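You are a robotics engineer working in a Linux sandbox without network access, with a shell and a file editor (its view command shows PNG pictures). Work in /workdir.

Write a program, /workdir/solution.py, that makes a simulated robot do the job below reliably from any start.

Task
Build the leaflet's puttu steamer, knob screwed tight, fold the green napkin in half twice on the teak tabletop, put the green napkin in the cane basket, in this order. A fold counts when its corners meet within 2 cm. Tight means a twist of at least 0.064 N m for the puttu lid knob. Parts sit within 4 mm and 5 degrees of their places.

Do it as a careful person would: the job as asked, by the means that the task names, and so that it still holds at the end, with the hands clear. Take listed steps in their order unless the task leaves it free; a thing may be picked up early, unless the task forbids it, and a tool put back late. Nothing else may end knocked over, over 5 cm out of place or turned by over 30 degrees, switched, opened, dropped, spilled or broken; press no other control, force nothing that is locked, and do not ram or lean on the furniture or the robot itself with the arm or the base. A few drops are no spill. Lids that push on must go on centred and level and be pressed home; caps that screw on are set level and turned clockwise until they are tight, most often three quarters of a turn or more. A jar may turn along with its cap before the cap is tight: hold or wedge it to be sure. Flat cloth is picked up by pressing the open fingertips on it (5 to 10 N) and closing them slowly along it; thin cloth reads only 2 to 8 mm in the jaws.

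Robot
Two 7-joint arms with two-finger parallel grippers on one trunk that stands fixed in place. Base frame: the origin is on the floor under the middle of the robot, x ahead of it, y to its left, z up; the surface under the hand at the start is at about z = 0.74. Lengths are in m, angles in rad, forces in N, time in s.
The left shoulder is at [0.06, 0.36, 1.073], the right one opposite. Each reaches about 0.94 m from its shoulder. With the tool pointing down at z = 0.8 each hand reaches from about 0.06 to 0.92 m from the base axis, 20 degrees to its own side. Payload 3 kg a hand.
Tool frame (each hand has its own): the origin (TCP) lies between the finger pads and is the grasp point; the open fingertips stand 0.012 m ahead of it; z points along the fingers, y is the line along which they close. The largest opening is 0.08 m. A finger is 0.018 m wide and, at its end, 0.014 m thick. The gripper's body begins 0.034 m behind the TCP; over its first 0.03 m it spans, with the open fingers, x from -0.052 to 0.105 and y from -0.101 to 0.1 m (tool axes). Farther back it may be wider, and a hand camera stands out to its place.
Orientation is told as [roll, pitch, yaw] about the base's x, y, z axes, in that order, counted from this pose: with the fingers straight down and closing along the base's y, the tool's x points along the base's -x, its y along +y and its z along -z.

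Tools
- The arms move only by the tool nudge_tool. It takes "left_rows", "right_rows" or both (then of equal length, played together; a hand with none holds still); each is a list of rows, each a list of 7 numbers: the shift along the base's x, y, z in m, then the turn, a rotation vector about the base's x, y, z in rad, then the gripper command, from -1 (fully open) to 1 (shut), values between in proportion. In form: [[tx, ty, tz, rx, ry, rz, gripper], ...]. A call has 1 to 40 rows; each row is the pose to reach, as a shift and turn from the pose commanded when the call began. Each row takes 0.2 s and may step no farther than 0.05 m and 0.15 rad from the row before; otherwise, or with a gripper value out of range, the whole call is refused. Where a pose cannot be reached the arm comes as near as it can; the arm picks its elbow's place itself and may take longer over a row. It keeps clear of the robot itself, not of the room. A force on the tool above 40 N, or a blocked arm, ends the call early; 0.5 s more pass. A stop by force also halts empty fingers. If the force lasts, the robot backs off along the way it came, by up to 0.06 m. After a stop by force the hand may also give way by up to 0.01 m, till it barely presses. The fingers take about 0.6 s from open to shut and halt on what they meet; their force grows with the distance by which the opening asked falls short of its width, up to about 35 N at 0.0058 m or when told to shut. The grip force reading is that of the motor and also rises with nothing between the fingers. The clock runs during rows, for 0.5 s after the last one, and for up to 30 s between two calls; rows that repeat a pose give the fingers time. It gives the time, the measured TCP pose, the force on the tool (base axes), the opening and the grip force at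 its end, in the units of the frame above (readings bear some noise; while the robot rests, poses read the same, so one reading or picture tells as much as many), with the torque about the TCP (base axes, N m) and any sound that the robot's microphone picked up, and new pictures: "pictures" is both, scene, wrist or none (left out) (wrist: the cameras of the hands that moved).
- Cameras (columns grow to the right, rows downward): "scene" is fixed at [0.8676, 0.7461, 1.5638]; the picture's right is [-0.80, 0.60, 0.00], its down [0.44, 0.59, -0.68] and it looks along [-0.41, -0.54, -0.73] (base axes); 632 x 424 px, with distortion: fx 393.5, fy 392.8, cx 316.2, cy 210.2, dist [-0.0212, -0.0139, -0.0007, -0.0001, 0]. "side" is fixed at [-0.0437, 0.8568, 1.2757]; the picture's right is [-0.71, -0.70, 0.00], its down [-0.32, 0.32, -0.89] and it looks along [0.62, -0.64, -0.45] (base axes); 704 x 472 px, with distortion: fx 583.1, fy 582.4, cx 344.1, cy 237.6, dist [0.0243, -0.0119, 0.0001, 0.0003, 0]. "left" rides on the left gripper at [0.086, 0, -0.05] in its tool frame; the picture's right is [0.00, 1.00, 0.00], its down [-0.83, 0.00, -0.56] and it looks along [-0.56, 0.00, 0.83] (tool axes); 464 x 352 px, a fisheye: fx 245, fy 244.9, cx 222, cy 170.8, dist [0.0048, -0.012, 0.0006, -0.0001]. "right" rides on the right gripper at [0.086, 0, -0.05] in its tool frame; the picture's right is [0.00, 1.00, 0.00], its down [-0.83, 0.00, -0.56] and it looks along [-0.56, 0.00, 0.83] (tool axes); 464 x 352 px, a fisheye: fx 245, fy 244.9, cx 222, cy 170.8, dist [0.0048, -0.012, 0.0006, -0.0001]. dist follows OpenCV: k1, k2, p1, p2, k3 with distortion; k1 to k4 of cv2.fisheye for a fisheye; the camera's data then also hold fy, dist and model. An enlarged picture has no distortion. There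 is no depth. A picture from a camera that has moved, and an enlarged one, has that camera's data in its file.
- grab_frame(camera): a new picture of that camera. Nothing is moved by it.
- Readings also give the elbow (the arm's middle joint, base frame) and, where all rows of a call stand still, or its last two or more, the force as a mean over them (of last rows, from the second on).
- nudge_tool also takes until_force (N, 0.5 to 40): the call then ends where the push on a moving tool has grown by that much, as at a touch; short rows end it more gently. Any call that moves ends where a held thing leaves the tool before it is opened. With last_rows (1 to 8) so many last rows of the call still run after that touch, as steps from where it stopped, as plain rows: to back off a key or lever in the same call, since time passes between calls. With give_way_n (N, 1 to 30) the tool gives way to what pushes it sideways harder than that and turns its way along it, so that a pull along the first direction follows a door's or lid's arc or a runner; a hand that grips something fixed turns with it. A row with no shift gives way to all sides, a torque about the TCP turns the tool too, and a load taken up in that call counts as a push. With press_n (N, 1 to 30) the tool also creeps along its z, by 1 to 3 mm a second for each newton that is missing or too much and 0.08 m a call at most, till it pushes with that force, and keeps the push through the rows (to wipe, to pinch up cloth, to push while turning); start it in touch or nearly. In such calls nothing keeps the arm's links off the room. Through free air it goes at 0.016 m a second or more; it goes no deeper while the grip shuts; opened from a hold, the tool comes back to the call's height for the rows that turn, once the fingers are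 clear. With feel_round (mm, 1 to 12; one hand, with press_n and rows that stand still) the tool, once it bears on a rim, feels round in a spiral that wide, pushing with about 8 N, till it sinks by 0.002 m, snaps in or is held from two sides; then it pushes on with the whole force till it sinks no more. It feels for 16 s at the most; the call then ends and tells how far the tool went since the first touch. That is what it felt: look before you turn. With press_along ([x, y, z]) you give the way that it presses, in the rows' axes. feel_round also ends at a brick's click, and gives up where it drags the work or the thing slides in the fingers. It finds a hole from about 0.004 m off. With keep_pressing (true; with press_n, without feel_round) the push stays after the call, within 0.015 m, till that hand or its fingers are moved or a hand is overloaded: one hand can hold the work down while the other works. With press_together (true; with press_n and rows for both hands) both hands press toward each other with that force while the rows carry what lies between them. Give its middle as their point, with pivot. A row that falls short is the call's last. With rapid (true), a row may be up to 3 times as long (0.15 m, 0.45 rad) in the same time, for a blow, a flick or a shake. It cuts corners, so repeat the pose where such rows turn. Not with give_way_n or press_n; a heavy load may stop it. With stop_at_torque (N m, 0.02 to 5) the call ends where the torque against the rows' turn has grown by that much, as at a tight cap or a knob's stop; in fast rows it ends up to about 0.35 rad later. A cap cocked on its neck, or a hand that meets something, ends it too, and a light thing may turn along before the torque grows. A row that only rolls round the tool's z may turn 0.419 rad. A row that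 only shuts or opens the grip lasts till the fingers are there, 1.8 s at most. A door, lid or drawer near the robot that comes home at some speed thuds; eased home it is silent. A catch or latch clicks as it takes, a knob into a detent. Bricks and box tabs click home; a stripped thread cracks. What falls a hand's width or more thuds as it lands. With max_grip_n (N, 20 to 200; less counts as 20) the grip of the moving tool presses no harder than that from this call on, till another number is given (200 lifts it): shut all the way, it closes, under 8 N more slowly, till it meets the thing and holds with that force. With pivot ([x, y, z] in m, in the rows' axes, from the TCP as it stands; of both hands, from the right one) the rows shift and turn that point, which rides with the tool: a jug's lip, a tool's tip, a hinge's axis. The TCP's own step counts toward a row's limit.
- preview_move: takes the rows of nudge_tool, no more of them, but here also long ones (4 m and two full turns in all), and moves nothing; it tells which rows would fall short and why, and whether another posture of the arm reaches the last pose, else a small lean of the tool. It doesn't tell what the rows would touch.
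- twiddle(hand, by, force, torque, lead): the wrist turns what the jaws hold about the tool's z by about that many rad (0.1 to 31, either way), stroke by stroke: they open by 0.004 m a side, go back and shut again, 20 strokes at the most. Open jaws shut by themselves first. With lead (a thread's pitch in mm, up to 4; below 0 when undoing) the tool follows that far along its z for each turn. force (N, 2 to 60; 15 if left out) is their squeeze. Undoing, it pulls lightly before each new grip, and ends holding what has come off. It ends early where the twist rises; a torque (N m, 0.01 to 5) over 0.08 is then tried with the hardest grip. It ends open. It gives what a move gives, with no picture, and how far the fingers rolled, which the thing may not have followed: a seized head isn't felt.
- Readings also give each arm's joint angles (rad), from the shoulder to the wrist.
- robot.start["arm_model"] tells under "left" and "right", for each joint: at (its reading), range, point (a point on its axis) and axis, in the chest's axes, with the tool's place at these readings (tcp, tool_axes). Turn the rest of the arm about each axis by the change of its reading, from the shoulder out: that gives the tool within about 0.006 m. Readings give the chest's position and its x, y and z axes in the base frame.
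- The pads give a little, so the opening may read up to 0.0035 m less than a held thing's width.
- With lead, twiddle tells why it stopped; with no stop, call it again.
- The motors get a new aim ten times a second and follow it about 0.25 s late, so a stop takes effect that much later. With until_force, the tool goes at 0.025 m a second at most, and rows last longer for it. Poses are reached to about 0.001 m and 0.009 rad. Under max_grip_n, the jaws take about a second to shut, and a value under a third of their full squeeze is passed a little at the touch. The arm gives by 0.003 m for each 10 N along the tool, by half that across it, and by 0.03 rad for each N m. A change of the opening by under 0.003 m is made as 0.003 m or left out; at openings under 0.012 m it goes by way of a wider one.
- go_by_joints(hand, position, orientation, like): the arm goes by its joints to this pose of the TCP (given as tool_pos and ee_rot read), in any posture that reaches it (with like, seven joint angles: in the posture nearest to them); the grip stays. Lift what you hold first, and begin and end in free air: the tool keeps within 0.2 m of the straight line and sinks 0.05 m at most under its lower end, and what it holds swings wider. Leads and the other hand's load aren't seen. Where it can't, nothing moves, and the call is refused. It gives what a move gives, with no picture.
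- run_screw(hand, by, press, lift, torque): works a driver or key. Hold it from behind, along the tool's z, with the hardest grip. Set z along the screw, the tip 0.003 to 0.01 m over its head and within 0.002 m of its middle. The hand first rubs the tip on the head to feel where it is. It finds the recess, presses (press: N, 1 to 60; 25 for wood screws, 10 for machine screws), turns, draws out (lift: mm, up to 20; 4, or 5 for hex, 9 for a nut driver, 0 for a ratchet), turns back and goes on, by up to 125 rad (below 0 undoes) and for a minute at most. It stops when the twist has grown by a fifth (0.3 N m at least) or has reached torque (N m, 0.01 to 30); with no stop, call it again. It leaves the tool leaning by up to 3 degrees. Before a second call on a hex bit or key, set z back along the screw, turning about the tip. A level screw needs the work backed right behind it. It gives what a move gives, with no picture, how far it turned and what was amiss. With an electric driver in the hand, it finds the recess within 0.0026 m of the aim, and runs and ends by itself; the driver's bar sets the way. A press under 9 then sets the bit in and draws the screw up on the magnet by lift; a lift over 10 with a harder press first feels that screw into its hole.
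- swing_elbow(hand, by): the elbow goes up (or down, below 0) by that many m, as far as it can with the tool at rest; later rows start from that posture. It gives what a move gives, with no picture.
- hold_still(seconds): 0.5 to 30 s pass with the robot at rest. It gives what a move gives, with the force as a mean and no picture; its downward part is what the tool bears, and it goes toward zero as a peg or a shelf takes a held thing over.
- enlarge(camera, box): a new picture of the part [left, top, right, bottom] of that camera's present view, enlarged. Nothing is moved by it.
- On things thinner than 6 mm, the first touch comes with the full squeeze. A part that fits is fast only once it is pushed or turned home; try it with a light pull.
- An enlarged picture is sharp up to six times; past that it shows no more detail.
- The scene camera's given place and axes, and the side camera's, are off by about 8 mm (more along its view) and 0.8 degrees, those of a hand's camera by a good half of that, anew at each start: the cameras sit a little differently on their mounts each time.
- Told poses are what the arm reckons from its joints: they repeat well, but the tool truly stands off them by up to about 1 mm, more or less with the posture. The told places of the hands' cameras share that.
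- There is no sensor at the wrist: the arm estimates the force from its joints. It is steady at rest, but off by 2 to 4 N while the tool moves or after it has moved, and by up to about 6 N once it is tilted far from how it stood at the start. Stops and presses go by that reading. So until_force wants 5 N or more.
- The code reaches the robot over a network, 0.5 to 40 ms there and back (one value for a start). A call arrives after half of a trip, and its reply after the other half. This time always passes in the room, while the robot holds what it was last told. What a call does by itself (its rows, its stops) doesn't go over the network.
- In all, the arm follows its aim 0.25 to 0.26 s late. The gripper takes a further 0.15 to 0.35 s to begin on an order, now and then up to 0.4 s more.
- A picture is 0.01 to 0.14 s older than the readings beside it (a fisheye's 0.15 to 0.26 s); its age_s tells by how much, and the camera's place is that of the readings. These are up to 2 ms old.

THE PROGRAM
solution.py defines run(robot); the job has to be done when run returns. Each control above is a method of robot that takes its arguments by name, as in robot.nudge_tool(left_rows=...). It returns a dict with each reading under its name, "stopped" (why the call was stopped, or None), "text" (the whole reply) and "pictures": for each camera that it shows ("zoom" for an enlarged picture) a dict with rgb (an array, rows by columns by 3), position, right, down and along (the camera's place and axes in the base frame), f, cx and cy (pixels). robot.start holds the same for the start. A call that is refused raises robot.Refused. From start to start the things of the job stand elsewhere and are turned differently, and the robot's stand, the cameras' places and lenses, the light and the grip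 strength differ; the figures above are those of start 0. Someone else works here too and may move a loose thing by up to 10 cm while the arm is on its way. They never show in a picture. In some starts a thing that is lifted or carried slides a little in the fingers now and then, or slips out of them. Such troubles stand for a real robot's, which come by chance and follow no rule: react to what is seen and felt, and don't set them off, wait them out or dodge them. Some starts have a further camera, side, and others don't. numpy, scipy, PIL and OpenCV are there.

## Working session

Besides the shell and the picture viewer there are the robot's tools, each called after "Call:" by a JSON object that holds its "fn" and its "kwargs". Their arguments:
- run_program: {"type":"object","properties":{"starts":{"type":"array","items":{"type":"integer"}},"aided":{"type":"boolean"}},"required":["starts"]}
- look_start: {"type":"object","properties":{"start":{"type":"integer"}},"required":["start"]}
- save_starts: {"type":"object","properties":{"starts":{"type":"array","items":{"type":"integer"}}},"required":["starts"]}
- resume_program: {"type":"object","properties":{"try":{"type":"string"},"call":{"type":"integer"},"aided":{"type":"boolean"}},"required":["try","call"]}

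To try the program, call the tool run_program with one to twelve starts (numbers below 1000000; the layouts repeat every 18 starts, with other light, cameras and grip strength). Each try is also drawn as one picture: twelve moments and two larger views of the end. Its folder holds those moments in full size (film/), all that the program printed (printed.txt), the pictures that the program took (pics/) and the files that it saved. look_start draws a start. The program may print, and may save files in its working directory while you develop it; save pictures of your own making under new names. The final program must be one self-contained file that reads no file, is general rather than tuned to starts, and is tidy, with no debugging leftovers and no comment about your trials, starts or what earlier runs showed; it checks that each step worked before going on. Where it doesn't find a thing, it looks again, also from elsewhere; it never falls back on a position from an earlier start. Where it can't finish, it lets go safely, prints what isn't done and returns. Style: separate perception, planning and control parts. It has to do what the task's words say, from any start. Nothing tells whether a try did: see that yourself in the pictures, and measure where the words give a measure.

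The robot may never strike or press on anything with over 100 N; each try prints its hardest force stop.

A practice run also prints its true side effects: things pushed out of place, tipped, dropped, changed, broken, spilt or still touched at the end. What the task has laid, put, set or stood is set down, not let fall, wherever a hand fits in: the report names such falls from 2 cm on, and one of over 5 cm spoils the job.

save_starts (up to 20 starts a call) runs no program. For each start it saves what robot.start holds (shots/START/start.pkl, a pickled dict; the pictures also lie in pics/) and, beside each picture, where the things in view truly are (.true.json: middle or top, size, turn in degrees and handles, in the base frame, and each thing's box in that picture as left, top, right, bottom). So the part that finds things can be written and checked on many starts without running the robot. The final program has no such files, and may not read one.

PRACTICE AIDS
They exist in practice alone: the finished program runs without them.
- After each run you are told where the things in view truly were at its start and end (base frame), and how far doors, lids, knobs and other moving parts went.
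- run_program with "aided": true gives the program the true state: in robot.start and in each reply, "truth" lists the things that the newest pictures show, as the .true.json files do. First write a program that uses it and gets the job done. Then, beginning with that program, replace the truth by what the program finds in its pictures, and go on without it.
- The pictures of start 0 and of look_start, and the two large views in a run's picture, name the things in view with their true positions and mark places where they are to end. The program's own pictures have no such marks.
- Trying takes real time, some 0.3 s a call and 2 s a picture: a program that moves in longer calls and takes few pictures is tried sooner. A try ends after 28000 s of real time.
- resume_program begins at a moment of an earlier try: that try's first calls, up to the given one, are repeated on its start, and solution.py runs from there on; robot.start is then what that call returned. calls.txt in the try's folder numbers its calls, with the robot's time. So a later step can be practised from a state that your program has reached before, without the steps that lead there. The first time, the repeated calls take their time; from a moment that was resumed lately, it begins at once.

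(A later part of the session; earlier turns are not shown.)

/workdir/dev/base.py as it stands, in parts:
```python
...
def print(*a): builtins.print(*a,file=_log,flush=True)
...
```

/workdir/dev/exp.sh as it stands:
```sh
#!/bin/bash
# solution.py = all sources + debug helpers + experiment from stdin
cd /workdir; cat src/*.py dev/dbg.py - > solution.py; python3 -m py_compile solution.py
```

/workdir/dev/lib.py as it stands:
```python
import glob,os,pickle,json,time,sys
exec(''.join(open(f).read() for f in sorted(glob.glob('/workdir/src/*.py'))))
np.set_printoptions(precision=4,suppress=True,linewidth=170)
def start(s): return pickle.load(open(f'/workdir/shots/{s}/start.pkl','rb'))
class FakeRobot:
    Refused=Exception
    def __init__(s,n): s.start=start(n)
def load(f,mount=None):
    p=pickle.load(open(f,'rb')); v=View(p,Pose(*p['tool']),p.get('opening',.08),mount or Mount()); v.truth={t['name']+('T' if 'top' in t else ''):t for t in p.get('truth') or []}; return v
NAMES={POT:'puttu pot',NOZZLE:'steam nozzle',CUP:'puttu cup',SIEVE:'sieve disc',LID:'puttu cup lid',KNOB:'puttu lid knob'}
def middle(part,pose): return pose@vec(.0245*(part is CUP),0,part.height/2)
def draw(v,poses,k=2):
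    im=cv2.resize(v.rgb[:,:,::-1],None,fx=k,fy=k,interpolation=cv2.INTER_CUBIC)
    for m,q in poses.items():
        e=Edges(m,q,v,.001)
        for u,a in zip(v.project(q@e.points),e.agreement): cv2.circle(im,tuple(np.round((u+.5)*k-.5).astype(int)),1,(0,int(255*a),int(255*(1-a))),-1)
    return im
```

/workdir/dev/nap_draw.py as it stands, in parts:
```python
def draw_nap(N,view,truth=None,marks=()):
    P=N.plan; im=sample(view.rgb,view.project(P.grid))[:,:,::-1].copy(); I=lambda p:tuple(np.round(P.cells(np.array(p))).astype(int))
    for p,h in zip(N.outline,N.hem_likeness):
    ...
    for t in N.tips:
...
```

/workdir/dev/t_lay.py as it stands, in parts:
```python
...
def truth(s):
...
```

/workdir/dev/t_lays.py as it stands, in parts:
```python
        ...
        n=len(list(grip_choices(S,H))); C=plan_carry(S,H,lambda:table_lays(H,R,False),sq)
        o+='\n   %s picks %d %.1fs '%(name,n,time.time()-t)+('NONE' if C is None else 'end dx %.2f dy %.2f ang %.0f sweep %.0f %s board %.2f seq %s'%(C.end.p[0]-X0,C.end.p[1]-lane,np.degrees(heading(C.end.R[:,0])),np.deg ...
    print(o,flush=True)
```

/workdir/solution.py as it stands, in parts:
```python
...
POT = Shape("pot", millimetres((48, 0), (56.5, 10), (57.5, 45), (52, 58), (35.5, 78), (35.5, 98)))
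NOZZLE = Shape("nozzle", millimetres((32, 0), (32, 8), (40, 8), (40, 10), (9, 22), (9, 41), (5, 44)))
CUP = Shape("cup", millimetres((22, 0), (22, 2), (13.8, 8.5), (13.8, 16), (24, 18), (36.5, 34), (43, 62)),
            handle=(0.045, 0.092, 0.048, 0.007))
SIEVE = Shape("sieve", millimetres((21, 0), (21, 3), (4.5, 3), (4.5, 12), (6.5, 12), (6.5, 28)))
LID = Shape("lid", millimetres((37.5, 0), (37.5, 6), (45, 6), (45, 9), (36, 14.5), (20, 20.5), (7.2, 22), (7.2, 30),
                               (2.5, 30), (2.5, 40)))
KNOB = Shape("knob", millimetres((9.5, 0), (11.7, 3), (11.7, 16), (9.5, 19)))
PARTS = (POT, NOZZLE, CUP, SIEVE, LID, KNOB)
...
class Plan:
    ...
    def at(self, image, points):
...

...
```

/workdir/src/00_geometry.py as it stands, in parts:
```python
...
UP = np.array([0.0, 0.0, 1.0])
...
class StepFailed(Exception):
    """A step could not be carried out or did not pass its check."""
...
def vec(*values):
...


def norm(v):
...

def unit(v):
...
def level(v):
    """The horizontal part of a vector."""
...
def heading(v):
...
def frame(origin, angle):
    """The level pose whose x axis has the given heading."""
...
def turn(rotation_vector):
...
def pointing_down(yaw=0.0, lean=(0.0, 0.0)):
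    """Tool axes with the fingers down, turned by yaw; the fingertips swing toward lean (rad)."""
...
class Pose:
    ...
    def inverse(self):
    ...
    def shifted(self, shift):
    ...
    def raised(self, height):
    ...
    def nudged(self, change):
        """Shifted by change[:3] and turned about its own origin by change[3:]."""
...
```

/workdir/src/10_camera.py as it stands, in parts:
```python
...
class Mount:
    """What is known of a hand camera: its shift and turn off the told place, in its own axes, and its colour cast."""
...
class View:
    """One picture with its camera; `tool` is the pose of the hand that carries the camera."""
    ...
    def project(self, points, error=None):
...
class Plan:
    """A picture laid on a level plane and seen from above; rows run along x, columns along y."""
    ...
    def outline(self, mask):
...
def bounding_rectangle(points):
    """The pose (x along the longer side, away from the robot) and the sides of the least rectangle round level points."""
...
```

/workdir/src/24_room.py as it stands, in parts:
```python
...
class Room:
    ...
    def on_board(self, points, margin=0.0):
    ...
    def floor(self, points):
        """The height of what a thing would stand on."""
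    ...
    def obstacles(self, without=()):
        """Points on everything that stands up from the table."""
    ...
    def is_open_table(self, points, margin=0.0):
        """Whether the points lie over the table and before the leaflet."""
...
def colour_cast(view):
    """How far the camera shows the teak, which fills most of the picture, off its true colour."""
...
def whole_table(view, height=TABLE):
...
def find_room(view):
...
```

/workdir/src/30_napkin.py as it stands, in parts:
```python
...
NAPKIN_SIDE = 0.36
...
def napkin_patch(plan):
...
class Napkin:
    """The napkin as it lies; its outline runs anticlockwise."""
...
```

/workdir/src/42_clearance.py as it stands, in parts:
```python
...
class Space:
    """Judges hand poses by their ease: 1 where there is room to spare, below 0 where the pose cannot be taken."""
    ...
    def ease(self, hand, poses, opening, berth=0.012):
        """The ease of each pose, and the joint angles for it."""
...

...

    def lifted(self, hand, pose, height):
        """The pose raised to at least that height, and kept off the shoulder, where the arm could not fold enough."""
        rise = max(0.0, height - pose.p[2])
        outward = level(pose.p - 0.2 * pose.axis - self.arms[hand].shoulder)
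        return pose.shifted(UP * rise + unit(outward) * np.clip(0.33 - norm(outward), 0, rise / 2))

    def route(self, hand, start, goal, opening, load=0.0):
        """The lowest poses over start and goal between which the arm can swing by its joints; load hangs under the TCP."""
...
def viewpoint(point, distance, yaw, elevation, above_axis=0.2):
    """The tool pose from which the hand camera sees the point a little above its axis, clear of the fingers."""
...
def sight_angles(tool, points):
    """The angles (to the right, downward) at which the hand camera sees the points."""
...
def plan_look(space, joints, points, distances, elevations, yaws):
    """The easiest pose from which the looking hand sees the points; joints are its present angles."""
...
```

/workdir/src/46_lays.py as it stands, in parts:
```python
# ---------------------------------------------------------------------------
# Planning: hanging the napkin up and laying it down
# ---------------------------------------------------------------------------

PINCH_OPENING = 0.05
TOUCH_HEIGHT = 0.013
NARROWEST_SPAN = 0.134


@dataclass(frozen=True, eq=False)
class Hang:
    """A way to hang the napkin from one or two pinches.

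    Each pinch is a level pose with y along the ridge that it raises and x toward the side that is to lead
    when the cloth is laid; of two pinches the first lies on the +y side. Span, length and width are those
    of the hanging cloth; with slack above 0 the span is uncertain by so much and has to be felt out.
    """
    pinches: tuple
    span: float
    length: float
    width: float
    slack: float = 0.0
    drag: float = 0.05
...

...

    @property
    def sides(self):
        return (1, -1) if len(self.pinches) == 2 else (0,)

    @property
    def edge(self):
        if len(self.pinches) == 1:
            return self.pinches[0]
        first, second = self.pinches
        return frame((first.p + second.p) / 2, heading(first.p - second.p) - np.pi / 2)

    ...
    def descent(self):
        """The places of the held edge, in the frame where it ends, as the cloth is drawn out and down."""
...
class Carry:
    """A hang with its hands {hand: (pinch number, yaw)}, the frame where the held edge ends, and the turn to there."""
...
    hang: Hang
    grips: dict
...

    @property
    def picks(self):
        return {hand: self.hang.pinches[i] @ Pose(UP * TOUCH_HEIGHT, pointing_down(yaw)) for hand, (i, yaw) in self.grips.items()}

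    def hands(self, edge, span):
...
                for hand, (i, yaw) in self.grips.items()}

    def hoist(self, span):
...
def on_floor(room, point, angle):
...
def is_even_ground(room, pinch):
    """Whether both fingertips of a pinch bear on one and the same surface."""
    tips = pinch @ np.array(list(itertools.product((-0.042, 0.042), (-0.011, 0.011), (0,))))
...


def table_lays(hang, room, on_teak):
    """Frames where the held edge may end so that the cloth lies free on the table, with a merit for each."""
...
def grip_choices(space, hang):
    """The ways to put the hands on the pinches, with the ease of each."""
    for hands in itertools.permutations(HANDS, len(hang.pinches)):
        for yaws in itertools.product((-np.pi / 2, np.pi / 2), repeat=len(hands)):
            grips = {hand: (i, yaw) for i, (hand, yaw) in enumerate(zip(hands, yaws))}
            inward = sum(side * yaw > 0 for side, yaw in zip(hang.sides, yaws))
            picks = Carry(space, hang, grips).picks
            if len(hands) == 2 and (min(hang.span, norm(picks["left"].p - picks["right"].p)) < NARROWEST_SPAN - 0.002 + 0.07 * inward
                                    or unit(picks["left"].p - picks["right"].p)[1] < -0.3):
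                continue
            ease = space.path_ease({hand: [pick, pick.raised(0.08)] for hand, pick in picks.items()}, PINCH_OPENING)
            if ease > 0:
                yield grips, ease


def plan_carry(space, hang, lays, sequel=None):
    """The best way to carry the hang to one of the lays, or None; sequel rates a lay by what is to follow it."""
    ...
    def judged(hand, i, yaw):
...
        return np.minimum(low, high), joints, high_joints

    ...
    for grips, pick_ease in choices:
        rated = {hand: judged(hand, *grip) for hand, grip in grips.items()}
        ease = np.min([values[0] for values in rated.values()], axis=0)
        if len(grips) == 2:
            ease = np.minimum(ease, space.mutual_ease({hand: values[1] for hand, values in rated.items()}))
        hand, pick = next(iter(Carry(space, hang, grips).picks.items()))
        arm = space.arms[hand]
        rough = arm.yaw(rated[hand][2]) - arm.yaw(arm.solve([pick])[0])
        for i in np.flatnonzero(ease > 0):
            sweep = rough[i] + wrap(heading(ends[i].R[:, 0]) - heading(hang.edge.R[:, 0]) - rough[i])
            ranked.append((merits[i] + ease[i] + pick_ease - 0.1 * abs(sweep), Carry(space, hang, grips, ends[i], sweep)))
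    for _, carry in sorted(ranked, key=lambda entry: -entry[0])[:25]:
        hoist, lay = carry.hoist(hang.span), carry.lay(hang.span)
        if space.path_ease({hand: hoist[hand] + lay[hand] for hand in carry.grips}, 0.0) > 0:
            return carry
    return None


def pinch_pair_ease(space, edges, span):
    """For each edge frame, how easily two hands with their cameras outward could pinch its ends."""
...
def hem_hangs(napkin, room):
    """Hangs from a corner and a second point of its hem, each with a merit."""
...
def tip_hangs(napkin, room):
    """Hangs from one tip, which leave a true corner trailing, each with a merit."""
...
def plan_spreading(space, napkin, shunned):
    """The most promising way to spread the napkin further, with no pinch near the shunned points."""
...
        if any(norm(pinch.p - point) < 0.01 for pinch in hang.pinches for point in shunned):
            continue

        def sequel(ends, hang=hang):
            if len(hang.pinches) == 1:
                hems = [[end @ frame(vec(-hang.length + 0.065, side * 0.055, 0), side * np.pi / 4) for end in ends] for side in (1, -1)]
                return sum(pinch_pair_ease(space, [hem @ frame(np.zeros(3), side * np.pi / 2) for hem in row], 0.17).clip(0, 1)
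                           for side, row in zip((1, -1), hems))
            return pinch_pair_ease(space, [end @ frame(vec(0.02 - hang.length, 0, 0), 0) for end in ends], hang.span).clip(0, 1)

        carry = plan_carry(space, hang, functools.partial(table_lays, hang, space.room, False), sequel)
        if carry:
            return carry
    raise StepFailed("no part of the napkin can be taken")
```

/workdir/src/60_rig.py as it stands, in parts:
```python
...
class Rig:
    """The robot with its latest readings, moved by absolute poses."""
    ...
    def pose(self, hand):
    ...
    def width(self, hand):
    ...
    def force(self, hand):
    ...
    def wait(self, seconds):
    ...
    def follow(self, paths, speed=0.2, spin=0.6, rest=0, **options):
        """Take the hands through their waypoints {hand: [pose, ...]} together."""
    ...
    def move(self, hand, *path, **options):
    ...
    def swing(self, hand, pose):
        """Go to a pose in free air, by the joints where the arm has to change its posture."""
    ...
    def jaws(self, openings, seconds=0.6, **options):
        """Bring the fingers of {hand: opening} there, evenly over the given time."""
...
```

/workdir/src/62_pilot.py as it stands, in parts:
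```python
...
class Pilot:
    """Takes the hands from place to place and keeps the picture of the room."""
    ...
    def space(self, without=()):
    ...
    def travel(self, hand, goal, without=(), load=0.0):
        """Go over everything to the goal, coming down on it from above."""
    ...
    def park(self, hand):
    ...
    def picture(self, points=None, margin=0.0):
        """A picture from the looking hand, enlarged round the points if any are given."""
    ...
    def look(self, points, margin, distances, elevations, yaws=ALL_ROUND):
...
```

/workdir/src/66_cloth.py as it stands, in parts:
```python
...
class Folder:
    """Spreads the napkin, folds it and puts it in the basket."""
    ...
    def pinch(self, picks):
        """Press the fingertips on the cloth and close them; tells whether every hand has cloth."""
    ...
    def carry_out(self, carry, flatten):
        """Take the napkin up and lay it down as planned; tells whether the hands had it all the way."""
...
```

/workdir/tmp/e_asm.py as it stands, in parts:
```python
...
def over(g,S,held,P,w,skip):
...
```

```bash
cd /workdir; python3 - <<'E'
s=open('src/42_clearance.py').read()
s=s.replace('''    def lifted(self, hand, pose, height):''','''    def relaxed(self, hand, pose, least_lean=0.0):
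        """The pose leaned so that the wrist is within easy reach and before the shelf; the higher the hand, the more it may lean."""
        shoulder = self.arms[hand].shoulder
        outward = level(pose.p - shoulder)
        wrist = shoulder + unit(outward) * np.clip(norm(outward), 0.36, 0.7 - 0.35 * max(0.0, pose.p[2] - 1.0))
        if pose.p[2] > SHELF_UNDERSIDE - 0.42:
            wrist[0] = min(wrist[0], self.room.front + SHELF_SETBACK - 0.14)
        lean = level(pose.p - wrist) / 0.22
        most = np.clip(4 * (pose.p[2] - TABLE - 0.04), least_lean, 0.55)
        return pose.nudged(np.r_[0, 0, 0, np.cross(unit(lean), UP) * min(norm(lean), most)])

    def lifted(self, hand, pose, height):''')
open('src/42_clearance.py','w').write(s)

s=open('src/46_lays.py').read()
s=s.replace('''    hang: Hang
    grips: dict
    end: Pose
    sweep: float
''','''    space: Space
    hang: Hang
    grips: dict
    end: Pose = None
    sweep: float = 0.0
''')
s=s.replace('''        return {hand: edge @ Pose(vec(0, self.hang.sides[i] * span / 2, 0), pointing_down(yaw)) for hand, (i, yaw) in self.grips.items()}
''','''        return {hand: self.space.relaxed(hand, edge @ Pose(vec(0, self.hang.sides[i] * span / 2, 0), pointing_down(yaw)), self.hang.lean)
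                for hand, (i, yaw) in self.grips.items()}
''')
s=s.replace("Carry(hang, grips, hang.edge, 0.0)","Carry(space, hang, grips)").replace("Carry(hang, grips, ends[i], sweep)","Carry(space, hang, grips, ends[i], sweep)")
s=s.replace('''        hold = Pose(vec(0, hang.sides[i] * hang.span / 2, 0), pointing_down(yaw))
        low, joints = space.ease(hand, [end @ hold.raised(TOUCH_HEIGHT) for end in ends], PINCH_OPENING)
        high, high_joints = space.ease(hand, [end @ hold.shifted(hang.descent[0]) for end in ends], 0.0)
''','''        alone = Carry(space, hang, {hand: (i, yaw)})
        (low, joints), (high, high_joints) = (space.ease(hand, [alone.hands(Pose(end @ place, end.R), hang.span)[hand] for end in ends], PINCH_OPENING)
                                              for place in (UP * TOUCH_HEIGHT, hang.descent[0]))
''')
s=s.replace('''    drag: float = 0.05

''','''    drag: float = 0.05
    lean: float = 0.0
    flipped: bool = False

    def reversed(self):
        """The same hang with the other face leading."""
        return replace(self, pinches=tuple(pinch @ frame(np.zeros(3), np.pi) for pinch in self.pinches[::-1]), flipped=not self.flipped)

''')
s=s.replace('''    tips = pinch @ np.array(list(itertools.product((-0.042, 0.042), (-0.011, 0.011), (0,))))
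    return np.ptp(room.floor(tips)) == 0 and room.is_open_table(pinch @ vec(-0.03, 0, 0)) and room.is_open_table(pinch.p, 0.004)
''','''    tips = pinch @ np.array(list(itertools.product((-0.042, 0.042), (-0.011, 0.011), (0,))))
    return np.ptp(room.floor(tips)) == 0 and room.is_open_table(pinch.p, 0.012)
''')
s=s.replace('''    for _, hang in sorted([*hem_hangs(napkin, space.room), *tip_hangs(napkin, space.room)], key=lambda entry: -entry[0]):
''','''    hangs = [*hem_hangs(napkin, space.room), *tip_hangs(napkin, space.room)]
    hangs += [(merit - 0.15, hang.reversed()) for merit, hang in hangs]
    hangs += [(merit - 0.3, replace(hang, lean=0.25)) for merit, hang in hangs]
    for _, hang in sorted(hangs, key=lambda entry: -entry[0]):
''')
open('src/46_lays.py','w').write(s)
E
(python3 dev/t_lays.py 0 2 > tmp/o0 2>&1 & python3 dev/t_lays.py 1 2 > tmp/o1 2>&1; wait); cat tmp/o0 tmp/o1 | grep -v " one " | cut -c1-130
```

```text
19 X0 0.34 lane 0.20
   far picks 2 0.8s end dx 0.38 dy 0.01 ang 0 sweep 0 {'l': (0, -1), 'r': (1, 1)} board 0.00 seq [0.8333]
   near picks 2 0.8s end dx 0.09 dy 0.01 ang 172 sweep -8 {'r': (0, -1), 'l': (1, 1)} board 0.00 seq [1.]
   left picks 4 1.1s end dx 0.09 dy 0.01 ang 172 sweep 82 {'r': (0, -1), 'l': (1, 1)} board 0.00 seq [1.]
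   right picks 8 1.6s end dx 0.38 dy 0.01 ang 0 sweep 90 {'l': (0, -1), 'r': (1, 1)} board 0.00 seq [0.8333]
21 X0 0.29 lane 0.06
   far picks 4 0.9s end dx 0.47 dy 0.01 ang 0 sweep 0 {'l': (0, -1), 'r': (1, 1)} board 0.00 seq [0.8333]
   near picks 0 0.1s NONE
   left picks 4 1.1s end dx 0.09 dy 0.01 ang 180 sweep 90 {'r': (0, -1), 'l': (1, -1)} board 0.00 seq [1.]
   right picks 8 1.7s end dx 0.47 dy 0.01 ang 0 sweep 90 {'l': (0, -1), 'r': (1, 1)} board 0.00 seq [0.8333]
23 X0 0.38 lane 0.19
   far picks 0 0.1s NONE
   near picks 2 0.8s end dx 0.06 dy 0.03 ang 172 sweep -8 {'r': (0, -1), 'l': (1, -1)} board 0.02 seq [0.]
   left picks 4 1.0s end dx 0.06 dy 0.03 ang 172 sweep 83 {'r': (0, -1), 'l': (1, -1)} board 0.02 seq [0.]
   right picks 4 1.0s NONE
28 X0 0.29 lane 0.22
   far picks 0 0.1s NONE
   near picks 0 0.1s NONE
   left picks 2 0.9s end dx 0.21 dy 0.20 ang 105 sweep 15 {'r': (0, -1), 'l': (1, -1)} board 0.04 seq [0.8333]
   right picks 8 1.7s end dx 0.44 dy -0.08 ang -22 sweep 68 {'l': (0, 1), 'r': (1, 1)} board 0.00 seq [0.8333]
31 X0 0.30 lane 0.12
   far picks 0 0.1s NONE
   near picks 0 0.1s NONE
   left picks 0 0.1s NONE
   right picks 8 1.6s end dx 0.35 dy -0.06 ang -60 sweep 30 {'l': (0, 1), 'r': (1, -1)} board 0.17 seq [0.8539]
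33 X0 0.23 lane 0.18
   far picks 2 0.8s end dx 0.48 dy -0.09 ang -45 sweep -45 {'l': (0, 1), 'r': (1, 1)} board 0.04 seq [1.]
   near picks 0 0.1s NONE
   left picks 4 1.6s NONE
   right picks 8 1.8s end dx 0.48 dy -0.09 ang -45 sweep 45 {'l': (0, 1), 'r': (1, -1)} board 0.04 seq [1.]
20 X0 0.34 lane 0.08
   far picks 4 1.0s end dx 0.39 dy -0.03 ang -8 sweep -8 {'l': (0, -1), 'r': (1, 1)} board 0.00 seq [0.8333]
   near picks 2 0.8s end dx 0.23 dy 0.28 ang 98 sweep -82 {'r': (0, -1), 'l': (1, -1)} board 0.25 seq [1.]
   left picks 4 1.6s NONE
   right picks 8 1.6s end dx 0.39 dy -0.03 ang -8 sweep 82 {'l': (0, -1), 'r': (1, 1)} board 0.00 seq [0.8333]
22 X0 0.23 lane 0.08
   far picks 4 0.9s end dx 0.42 dy -0.05 ang -15 sweep -15 {'l': (0, 1), 'r': (1, 1)} board 0.00 seq [0.9721]
   near picks 0 0.1s NONE
   left picks 4 1.0s end dx 0.21 dy 0.18 ang 98 sweep 8 {'r': (0, -1), 'l': (1, -1)} board 0.00 seq [0.8333]
   right picks 8 1.7s end dx 0.42 dy -0.05 ang -15 sweep 75 {'l': (0, 1), 'r': (1, 1)} board 0.00 seq [0.9721]
26 X0 0.35 lane 0.17
   far picks 2 0.8s end dx 0.43 dy -0.03 ang -15 sweep -15 {'l': (0, 1), 'r': (1, 1)} board 0.04 seq [0.8333]
   near picks 2 0.8s end dx 0.09 dy 0.07 ang 172 sweep -8 {'r': (0, -1), 'l': (1, -1)} board 0.10 seq [0.]
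   left picks 4 1.0s end dx 0.09 dy 0.07 ang 172 sweep 83 {'r': (0, -1), 'l': (1, 1)} board 0.10 seq [0.]
   right picks 8 1.6s end dx 0.43 dy -0.03 ang -15 sweep 75 {'l': (0, 1), 'r': (1, 1)} board 0.04 seq [0.8333]
30 X0 0.24 lane 0.03
   far picks 4 1.0s end dx 0.42 dy -0.03 ang -8 sweep -8 {'l': (0, -1), 'r': (1, 1)} board 0.00 seq [0.8333]
   near picks 0 0.1s NONE
   left picks 4 1.1s end dx 0.25 dy 0.18 ang 90 sweep -0 {'r': (0, -1), 'l': (1, -1)} board 0.00 seq [0.8333]
   right picks 8 1.6s end dx 0.22 dy -0.18 ang -90 sweep -0 {'r': (0, -1), 'l': (1, -1)} board 0.00 seq [1.]
32 X0 0.34 lane 0.20
   far picks 2 0.8s end dx 0.39 dy -0.01 ang 0 sweep -0 {'l': (0, -1), 'r': (1, 1)} board 0.00 seq [1.]
   near picks 2 0.8s end dx 0.06 dy 0.03 ang 172 sweep -8 {'r': (0, -1), 'l': (1, 1)} board 0.00 seq [0.8333]
   left picks 4 1.1s end dx 0.06 dy 0.03 ang 172 sweep 82 {'r': (0, -1), 'l': (1, 1)} board 0.00 seq [0.8333]
   right picks 8 1.9s end dx 0.39 dy -0.01 ang 0 sweep 90 {'l': (0, -1), 'r': (1, 1)} board 0.00 seq [1.]
35 X0 0.23 lane 0.15
   far picks 2 0.8s end dx 0.50 dy -0.12 ang -30 sweep -30 {'l': (0, -1), 'r': (1, 1)} board 0.00 seq [1.]
   near picks 0 0.1s NONE
   left picks 4 1.4s NONE
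   right picks 8 1.5s end dx 0.50 dy -0.12 ang -30 sweep 60 {'l': (0, -1), 'r': (1, 1)} board 0.00 seq [1.]
```

```bash
cd /workdir; cat >> src/30_napkin.py <<'E'

    @functools.cached_property
    def corners(self):
        """The four corners, anticlockwise, if the napkin lies spread out with no hem turned over."""
        for tips in itertools.combinations([tip for tip in self.tips if tip.likeness > 0.7], 4):
            places = np.array([tip.p for tip in tips])
            sides = norm(places - np.roll(places, 1, axis=0))
            if self.share > 0.88 and (sides > NAPKIN_SIDE - 0.03).all() and (sides < NAPKIN_SIDE + 0.012).all():
                return places
        return None

    def middle_between(self, first, last):
        """The middle of the full-length edge from first to last (anticlockwise), going by the stripes where all are seen."""
        length, along = norm(last - first), unit(last - first)
        places = np.arange(0, length, 0.001)
        band = first + places[:, None, None] * along + np.arange(0.006, 0.04, 0.002)[:, None] * np.cross(UP, along)
        profile = ndimage.gaussian_filter1d(np.percentile(self.plan.at(self.stripes, band), 30, axis=1), 3)
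        stripes = places[signal.find_peaks(profile, height=0.4, distance=25)[0]]
        if len(stripes) != 7:
            return (first + last) / 2
        lead = np.clip((stripes[0] - (length - stripes[-1])) / 2, -0.005, 0.005)
        return first + along * (stripes[3] - lead)


E
python3 - <<'E'
s=open('/workdir/src/46_lays.py').read()
s=s.replace('''    flipped: bool = False
''','''    flipped: bool = False
    parting: float = PINCH_OPENING
''')
s=s.replace("for end in ends], PINCH_OPENING)\n                                              for place","for end in ends], hang.parting)\n                                              for place")
s+='''# ---------------------------------------------------------------------------
# Planning: folding the napkin and stowing it
# ---------------------------------------------------------------------------

HALF = NAPKIN_SIDE / 2


def crease_hang(room, first, second, insets, width, drag=0.03):
    """The hang from both ends of the line from first to second, which is to become the leading fold."""
    across = unit(level(first - second))
    pinches = tuple(on_floor(room, end + way * inset * across, heading(across) - np.pi / 2)
                    for end, way, inset in zip((first, second), (-1, 1), insets))
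    return Hang(pinches, norm(pinches[0].p - pinches[1].p), HALF - 0.008, width, drag=drag, parting=0.03)


def first_feasible(space, hangs, lays, sequel, what):
    for hang in [variant for hang in hangs for variant in (hang, hang.reversed())]:
        carry = plan_carry(space, hang, functools.partial(lays, hang), sequel)
        if carry:
            return carry
    raise StepFailed(f"the hands have no room to {what}")


def plan_first_fold(space, napkin):
    middles = [napkin.middle_between(*hem) for hem in itertools.pairwise(napkin.corners[[0, 1, 2, 3, 0]])]
    hangs = [crease_hang(space.room, middles[i], middles[i + 2], (0.011, 0.011), NAPKIN_SIDE) for i in (0, 1)]

    def sequel(ends):
        ease = pinch_pair_ease(space, [end @ frame(vec(0.008 - HALF / 2, 0, 0), np.pi / 2) for end in ends], NARROWEST_SPAN)
        return np.where(ease > 0, 2 * ease, -np.inf)

    return first_feasible(space, hangs, lambda hang: table_lays(hang, space.room, True), sequel, "make the first fold")


def plan_second_fold(space, napkin):
    middle, (length, width) = bounding_rectangle(napkin.outline)
    corners = middle @ np.array([(1, 1, 0), (-1, 1, 0), (-1, -1, 0), (1, -1, 0)]).__mul__((length / 2, width / 2, 0))
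    ends = [napkin.middle_between(*corners[:2]), napkin.middle_between(*corners[2:])]
    inset = min(0.018, (norm(ends[0] - ends[1]) - NARROWEST_SPAN) / 2)

    def sequel(ends):
        ease = pinch_pair_ease(space, [end @ frame(vec(-0.015, 0, 0), 0) for end in ends], NARROWEST_SPAN)
        return np.where(ease > 0, ease, -np.inf)

    hang = crease_hang(space.room, *ends, (inset, inset), HALF)
    return first_feasible(space, [hang], lambda hang: table_lays(hang, space.room, True), sequel, "make the second fold")


def plan_stowing(space, napkin, fold):
    """The carry that takes the folded napkin by its last fold, which lies toward the x of that frame, into the basket."""
    local = fold.inverse() @ napkin.outline
    ends = [fold @ vec(np.percentile(local[:, 0], 88) - 0.022, side, 0) for side in np.percentile(local[:, 1], (90, 10))]
    inset = min(0.018, (norm(ends[0] - ends[1]) - NARROWEST_SPAN) / 2)
    hang = replace(crease_hang(space.room, *ends, (inset, inset), HALF, 0.01), length=HALF - 0.02)
    floor = space.room.basket.raised(BASKET_FLOOR)
    lays = [(floor @ frame(np.zeros(3), quarter * np.pi / 2 + skew) @ frame(vec(reach, side, 0), 0), -2 * abs(skew) - 10 * abs(side) + 10 * reach)
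            for quarter in range(4) for skew in (-0.2, -0.1, 0, 0.1, 0.2) for side in (-0.01, 0, 0.01) for reach in (0.065, 0.075)]
    return first_feasible(space, [hang], lambda hang: lays, None, "put the napkin in the basket")


'''
s=s.replace("middle @ np.array([(1, 1, 0), (-1, 1, 0), (-1, -1, 0), (1, -1, 0)]).__mul__((length / 2, width / 2, 0))","middle @ (np.array([(1, 1, 0), (-1, 1, 0), (-1, -1, 0), (1, -1, 0)]) * (length / 2, width / 2, 0))")
s=s.replace("        for i in np.flatnonzero(ease > 0):\n            sweep","        for i in np.flatnonzero((ease > 0) & np.isfinite(merits)):\n            sweep")
open('/workdir/src/46_lays.py','w').write(s)
E
cat > src/44_grasps.py <<'E'
# ---------------------------------------------------------------------------
# Planning: the steamer's place and the grasps of its parts
# ---------------------------------------------------------------------------

BUILDER = LOOKER


def building_site(space):
    """A level spot for the steamer that leaves room to take each part and, later, to fold the napkin."""
    room = space.room
    x, y = (grid.ravel() for grid in np.meshgrid(room.front + np.arange(0.1, 0.36, 0.01), room.board.p[1] + np.arange(-0.04, 0.34, 0.01)))
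    spots = np.c_[x, y, np.zeros(len(x))]
    spots[:, 2] = room.floor(spots)
    reach = norm((spots - space.arms[BUILDER].shoulder)[:, :2])
    apart = cKDTree(room.obstacles([POT])[:, :2]).query(spots[:, :2])[0]
    even = room.on_board(spots, -0.058) | ~room.on_board(spots, 0.065)
    merit = np.min([(apart - 0.065) / 0.07, (reach - 0.33) / 0.08, (0.72 - reach) / 0.1, np.ones(len(spots))], axis=0)
    merit = np.where(even & room.is_open_table(spots, 0.09) & (merit > 0), merit + 3 * (y - room.board.p[1]).clip(None, 0.2) + apart, -np.inf)
    if not np.isfinite(merit.max()):
        raise StepFailed("there is no room to build the steamer")
    return spots[np.argmax(merit)]


E
cat > dev/dbg.py <<'E'
import builtins, pickle, time, json, os
np.set_printoptions(precision=4,suppress=True,linewidth=170)
_log=open('log.txt','w'); T0=time.time()
def log(*a): builtins.print(*a,file=_log,flush=True)
TRUTH={}
_call=Rig.call
def _note(r):
    for t in r.get('truth') or []: TRUTH[t['name']+('T' if 'top' in t else '')]=t
def call(s,control,**k):
    r=_call(s,control,**k); _note(r); s.ncall=getattr(s,'ncall',0)+1
    odd=[l for l in r['text'].split('\n') if not l.startswith(('time','left_','right_','chest','left joints allow','right joints allow','taken','stops so far')) and 'cx and cy' not in l]
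    if odd: log('  #%d t=%s'%(s.ncall,s.readings['time']),control,' | '.join(odd)[:400])
    return r
Rig.call=call
def state(g,h,tag=''):
    r=g.readings; log(tag,h,'#%d'%g.ncall,'t',r['time'],'real %.0f'%(time.time()-T0),'p',g.pose(h).p,'rot',r[h+'_ee_rot'],'F',g.force(h),'w',g.width(h),'gf',r[h+'_grasp_force'],'q',np.round(g.joints(h),2))
def keep(name,v):
    v=pickle.loads(pickle.dumps({k:(x.p,x.R) if isinstance(x,Pose) else x for k,x in vars(v).items() if k not in('raw_colours','hidden','mount')}|{'error':v.mount.error,'cast':v.mount.cast,'truth':dict(TRUTH)}))
    pickle.dump(v,open(name+'.vw','wb'))
def _project(c,P):
    A=np.array([c['right'],c['down'],c['along']]); q=(np.array(P)-c['position'])@A.T
    return np.stack([c['cx']+c['f']*q[:,0]/q[:,2],c['cy']+c['f']*q[:,1]/q[:,2]],1)
_cams={}
def zoom_at(g,name,P,rad,cam='scene'):
    if cam not in _cams: _cams[cam]=g.robot.start['pictures'].get(cam) or g.call('grab_frame',camera=cam)['pictures'][cam]
    c=_cams[cam]; H,W=c['rgb'].shape[:2]; u=_project(c,np.array([P]))[0]; k=c['f']*rad/norm(np.array(P)-c['position'])
    try: p=g.call('enlarge',camera=cam,box=[int(x) for x in (max(0,u[0]-k),max(0,u[1]-k),min(W,u[0]+k),min(H,u[1]+k))])['pictures']['zoom']; cv2.imwrite(name+'.png',p['rgb'][:,:,::-1])
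    except StepFailed: pass
def guarded(f):
    def run(robot):
        import traceback
        P=Pilot(robot); P.rig.ncall=0; _note(robot.start)
        try: f(P)
        except Exception: log(traceback.format_exc())
        log('end t %s real %.0f'%(P.rig.readings['time'],time.time()-T0))
    return run
NAMES={POT:'puttu pot',NOZZLE:'steam nozzle',CUP:'puttu cup',SIEVE:'sieve disc',LID:'puttu cup lid',KNOB:'puttu lid knob'}
def tpose(S):
    t=TRUTH[NAMES[S]]; R=turn(UP*np.radians(t['yaw'])); c=np.array(t['centre'])
    return Pose(c-R@[.0245 if S is CUP else 0,0,S.height/2],R)
def tlog(tag,*Ss):
    for S in Ss:
        t=TRUTH[NAMES[S]]; log(' ',tag,S.name,'foot',tpose(S).p,'yaw',t['yaw'],'tilt',t['tilt'])
def cd(tag):
    if 'green napkin' not in TRUTH: return
    c=np.array(TRUTH['green napkin']['own_corners']); log(tag,'dist',{f'{i}{j}':round(1000*norm(c[i]-c[j])) for i,j in itertools.combinations(range(4),2)},c.tolist())
    return c
E
cat dev/nap_draw.py >> dev/dbg.py
cat >> dev/lib.py <<'E'
def vload(f):
    d=pickle.load(open(f,'rb')); v=View.__new__(View); v.mount=Mount(d.pop('error'),d.pop('cast'))
    for k,x in d.items(): setattr(v,k,Pose(*x) if k in('told','tool') else x)
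    return v
E
cat > tmp/e_cloth.py <<'E'
def survey(P):
    g=P.rig; P.park('right'); g.swing('left',viewpoint(vec(.56,.2,.74),.58,np.pi,1.5,.1)); g.wait(.5)
    o=P.picture(); P.mount.cast=colour_cast(o); R=find_room(o); vars(P.room).update(vars(R)); R=P.room; keep('over',o)
    R.parts[POT]=Pose(R.board.p+UP*.01,np.eye(3)); pts=R.board@(BOARD.corners*(1.15,1.5,1)); V=[]
    for i,y in enumerate((np.pi,-1.2,.9)):
        V.append(P.look(pts,.02,(.42,.38,.46),(1.2,1.35,1.05),y+np.arange(-2,3)*.2)); keep('s%d'%i,V[-1])
    R.board=fit({BOARD:R.board},[o]+V,(.012,.008,.005,.003,.002,.0015),mount=P.mount)[BOARD]
    N=find_room(o); R.front,R.basket,R.leaflet=N.front,N.basket,N.leaflet; log('mount',P.mount.error*1000,'front',R.front)
    plan=whole_table(o); R.napkin=plan.outline(napkin_patch(plan))[::10]
    R.parts={S:tpose(S) for S in PARTS}
def move_pot(P):
    g=P.rig; R=P.room; L='left'; site=building_site(P.space()); S=P.space([POT]); pot=R.parts[POT]; log('site',site,'board',R.board.p)
    ys=ALL_ROUND; a=[Pose(pot.p+UP*.082,pointing_down(y)) for y in ys]; b=[Pose(site+UP*.082,pointing_down(y)) for y in ys]
    ea,eb=S.ease(L,a,.05)[0],S.ease(L,b,.05)[0]; i=np.argmax(np.minimum(ea,eb)); log('ease',ea[i],eb[i])
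    g.jaws({L:.01},.2); P.travel(L,a[i].raised(.06)); g.move(L,a[i],speed=.08); g.jaws({L:.08},1.4); state(g,L,'pot grip')
    g.move(L,a[i].raised(.15)); g.move(L,at:=b[i].raised(.15)); g.move(L,b[i].raised(.015)); g.follow({L:[b[i].raised(-.015)]},until_force=6); state(g,L,'pot down')
    g.jaws({L:.015},.6); g.move(L,b[i].raised(.12)); g.jaws({L:.08},.2)
    c=Pose(site,np.eye(3)); R.parts[POT]=c
def shot(F,name,marks=()):
    N=F.look(); keep(name,F.view); cd(name); cv2.imwrite(name+'.png',draw_nap(N,F.view,TRUTH,marks)); log(name,'share %.2f'%N.share,'call',F.rig.ncall,'t',F.rig.readings['time'],'tips',[round(t.likeness,2) for t in N.tips if t.likeness>.3]); return N
def mark(F,N,name,C):
    cv2.imwrite(name+'.png',draw_nap(N,F.view,TRUTH,[q.p for q in C.hang.pinches])); H=C.hang
    log(' PLAN',name,'n',len(H.pinches),'span %.3f'%H.span,'flipped',H.flipped,'lean',H.lean,'end',C.end.p,'ang %.0f sweep %.0f'%(np.degrees(heading(C.end.R[:,0])),np.degrees(C.sweep)),{h[0]:(i,int(np.sign(y))) for h,(i,y) in C.grips.items()})
    im=cv2.imread(name+'.png'); cv2.putText(im,'%s %.0f'%('FLIP' if H.flipped else 'unfl',np.degrees(heading(C.end.R[:,0]))),(90,im.shape[0]-8),0,.8,(255,255,255),2); cv2.imwrite(name+'.png',im)
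_taut=Folder.draw_taut
def taut(s,c,span):
    r=_taut(s,c,span); log('  taut',c.hang.span,'->',r); return r
Folder.draw_taut=taut
_pinch=Folder.pinch
def pinch(s,p):
    r=_pinch(s,p); log('  pinch',r,[s.rig.width(h) for h in p],'call',s.rig.ncall); return r
Folder.pinch=pinch
def cloth(P,lays=6):
    F=Folder(P); shun=[]
    for k in range(lays+1):
        N=shot(F,'a%d'%k)
        if N.corners is not None: break
        if k==lays: return
        t=time.time(); C=plan_spreading(P.space(),N,shun); mark(F,N,'a%d'%k,C); log('  planned in %.1f'%(time.time()-t))
        shun=[] if F.carry_out(C,True) else shun+[q.p for q in C.hang.pinches]
    C=plan_first_fold(P.space(),N); mark(F,N,'a%d'%k,C); F.carry_out(C,False); N=shot(F,'b0')
    C=plan_second_fold(P.space(),N); mark(F,N,'b0',C); F.carry_out(C,False); N=shot(F,'b1')
    C=plan_stowing(P.space(),N,C.end); mark(F,N,'b1',C); F.carry_out(C,False); N=shot(F,'b2')
@guarded
def run(P):
    survey(P); move_pot(P); cloth(P)
E
dev/exp.sh < tmp/e_cloth.py
cat > dev/t_plan.py <<'E'
exec(open('/workdir/dev/lib.py').read())
g=Rig(FakeRobot(16)); o=load(glob.glob('runs/027_start22/over.pkl')[0]); o.mount.cast=colour_cast(o); R=find_room(o); S=Space(g.arms,R)
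print(building_site(S),R.board.p)
print(plan_look(S,g.joints('left'),R.board@(BOARD.corners*(1.15,1.5,1)),(.42,.38),(1.2,1.35),np.pi+np.arange(-2,3)*.2).p)
print([q.p for q in S.route('left',g.pose('left'),Pose(vec(.6,.1,.8),pointing_down(1)),.08)])
print(sight_angles(o.tool,vec((.5,.2,.74),(.6,.5,.74)))*o.focal+o.centre,o.project(vec((.5,.2,.74),(.6,.5,.74))))
def show(C): H=C.hang; print('n',len(H.pinches),[q.p for q in H.pinches],'span %.3f'%H.span,'flipped',H.flipped,'lean',H.lean,'end',C.end.p,'ang %.0f sweep %.0f'%(np.degrees(heading(C.end.R[:,0])),np.degrees(C.sweep)),'%.1fs'%(time.time()-t))
for f in sorted(glob.glob('runs/022_start4/a?.pkl')+glob.glob('runs/022_start16/a[345].pkl')+glob.glob('runs/025_start16/b[12].pkl')):
    v=load(f); v.mount.cast=colour_cast(v); c=np.array(v.truth['green napkin']['centre']); N=Napkin(Plan(v,c-.3,c+.3,.742),R.front); t=time.time(); print(f)
    try:
        if 'b1' in f: C=plan_second_fold(S,N)
        elif 'b2' in f: C=plan_stowing(S,N,frame(vec(.56,.08,.74),0))
        else: C=plan_spreading(S,N,[])
        show(C)
        if 'a5' in f:
            m,s=bounding_rectangle(N.outline); N.corners=m@(np.array([(1,1,0),(-1,1,0),(-1,-1,0),(1,-1,0)])*(s[0]/2,s[1]/2,0)); t=time.time(); show(plan_first_fold(S,N))
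    except StepFailed as e: print(e,time.time()-t)
E
python3 dev/t_plan.py
```

```text
[0.332 0.772 0.74 ] [0.4348 0.442  0.74  ]
[0.5024 0.442  1.0892]
[array([0.5114, 0.4669, 1.084 ]), array([0.6 , 0.1 , 0.88])]
[[222.2558 155.4676]
 [104.4048 117.8441]] [[221.5696 155.4199]
 [103.8565 118.0181]]
runs/022_start16/a3.pkl
n 2 [array([ 0.6691, -0.0226,  0.74  ]), array([ 0.363 , -0.0009,  0.74  ])] span 0.307 flipped False lean 0.0 end [ 0.7164 -0.0129  0.74  ] ang -22 sweep 72 1.5s
runs/022_start16/a4.pkl
n 2 [array([ 0.3786, -0.0475,  0.74  ]), array([0.3674, 0.2081, 0.74  ])] span 0.256 flipped False lean 0.0 end [0.3231 0.1397 0.74  ] ang 165 sweep -18 2.1s
runs/022_start16/a5.pkl
n 2 [array([ 0.6829, -0.0699,  0.74  ]), array([ 0.368 , -0.0844,  0.74  ])] span 0.315 flipped False lean 0.0 end [ 0.7164 -0.0129  0.74  ] ang -22 sweep 65 1.5s
n 2 [array([0.3689, 0.0793, 0.74  ]), array([0.6905, 0.0866, 0.74  ])] span 0.322 flipped False lean 0.0 end [0.452  0.1791 0.74  ] ang 90 sweep -1 1.6s
runs/022_start4/a0.pkl
n 1 [array([0.4023, 0.1456, 0.74  ])] span 0.000 flipped False lean 0.0 end [0.7799 0.1044 0.74  ] ang 7 sweep -113 1.1s
runs/022_start4/a1.pkl
n 2 [array([0.51  , 0.2039, 0.74  ]), array([0.4331, 0.029 , 0.74  ])] span 0.191 flipped False lean 0.0 end [0.7233 0.0042 0.74  ] ang -22 sweep 1 0.6s
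runs/022_start4/a2.pkl
n 2 [array([0.3955, 0.0235, 0.74  ]), array([0.291 , 0.1307, 0.74  ])] span 0.150 flipped False lean 0.0 end [0.317  0.0331 0.74  ] ang 180 sweep -44 0.6s
runs/022_start4/a3.pkl
n 1 [array([0.4199, 0.4421, 0.75  ])] span 0.000 flipped False lean 0.0 end [0.7799 0.1044 0.74  ] ang 7 sweep -111 0.8s
runs/025_start16/b1.pkl
n 2 [array([0.4658, 0.1409, 0.74  ]), array([0.5173, 0.0028, 0.74  ])] span 0.147 flipped False lean 0.0 end [0.5015 0.066  0.74  ] ang 22 sweep 2 0.7s
runs/025_start16/b2.pkl
n 2 [array([0.5622, 0.171 , 0.74  ]), array([0.5622, 0.027 , 0.74  ])] span 0.144 flipped False lean 0.0 end [ 0.478  -0.2611  0.745 ] ang 13 sweep 13 0.2s
```

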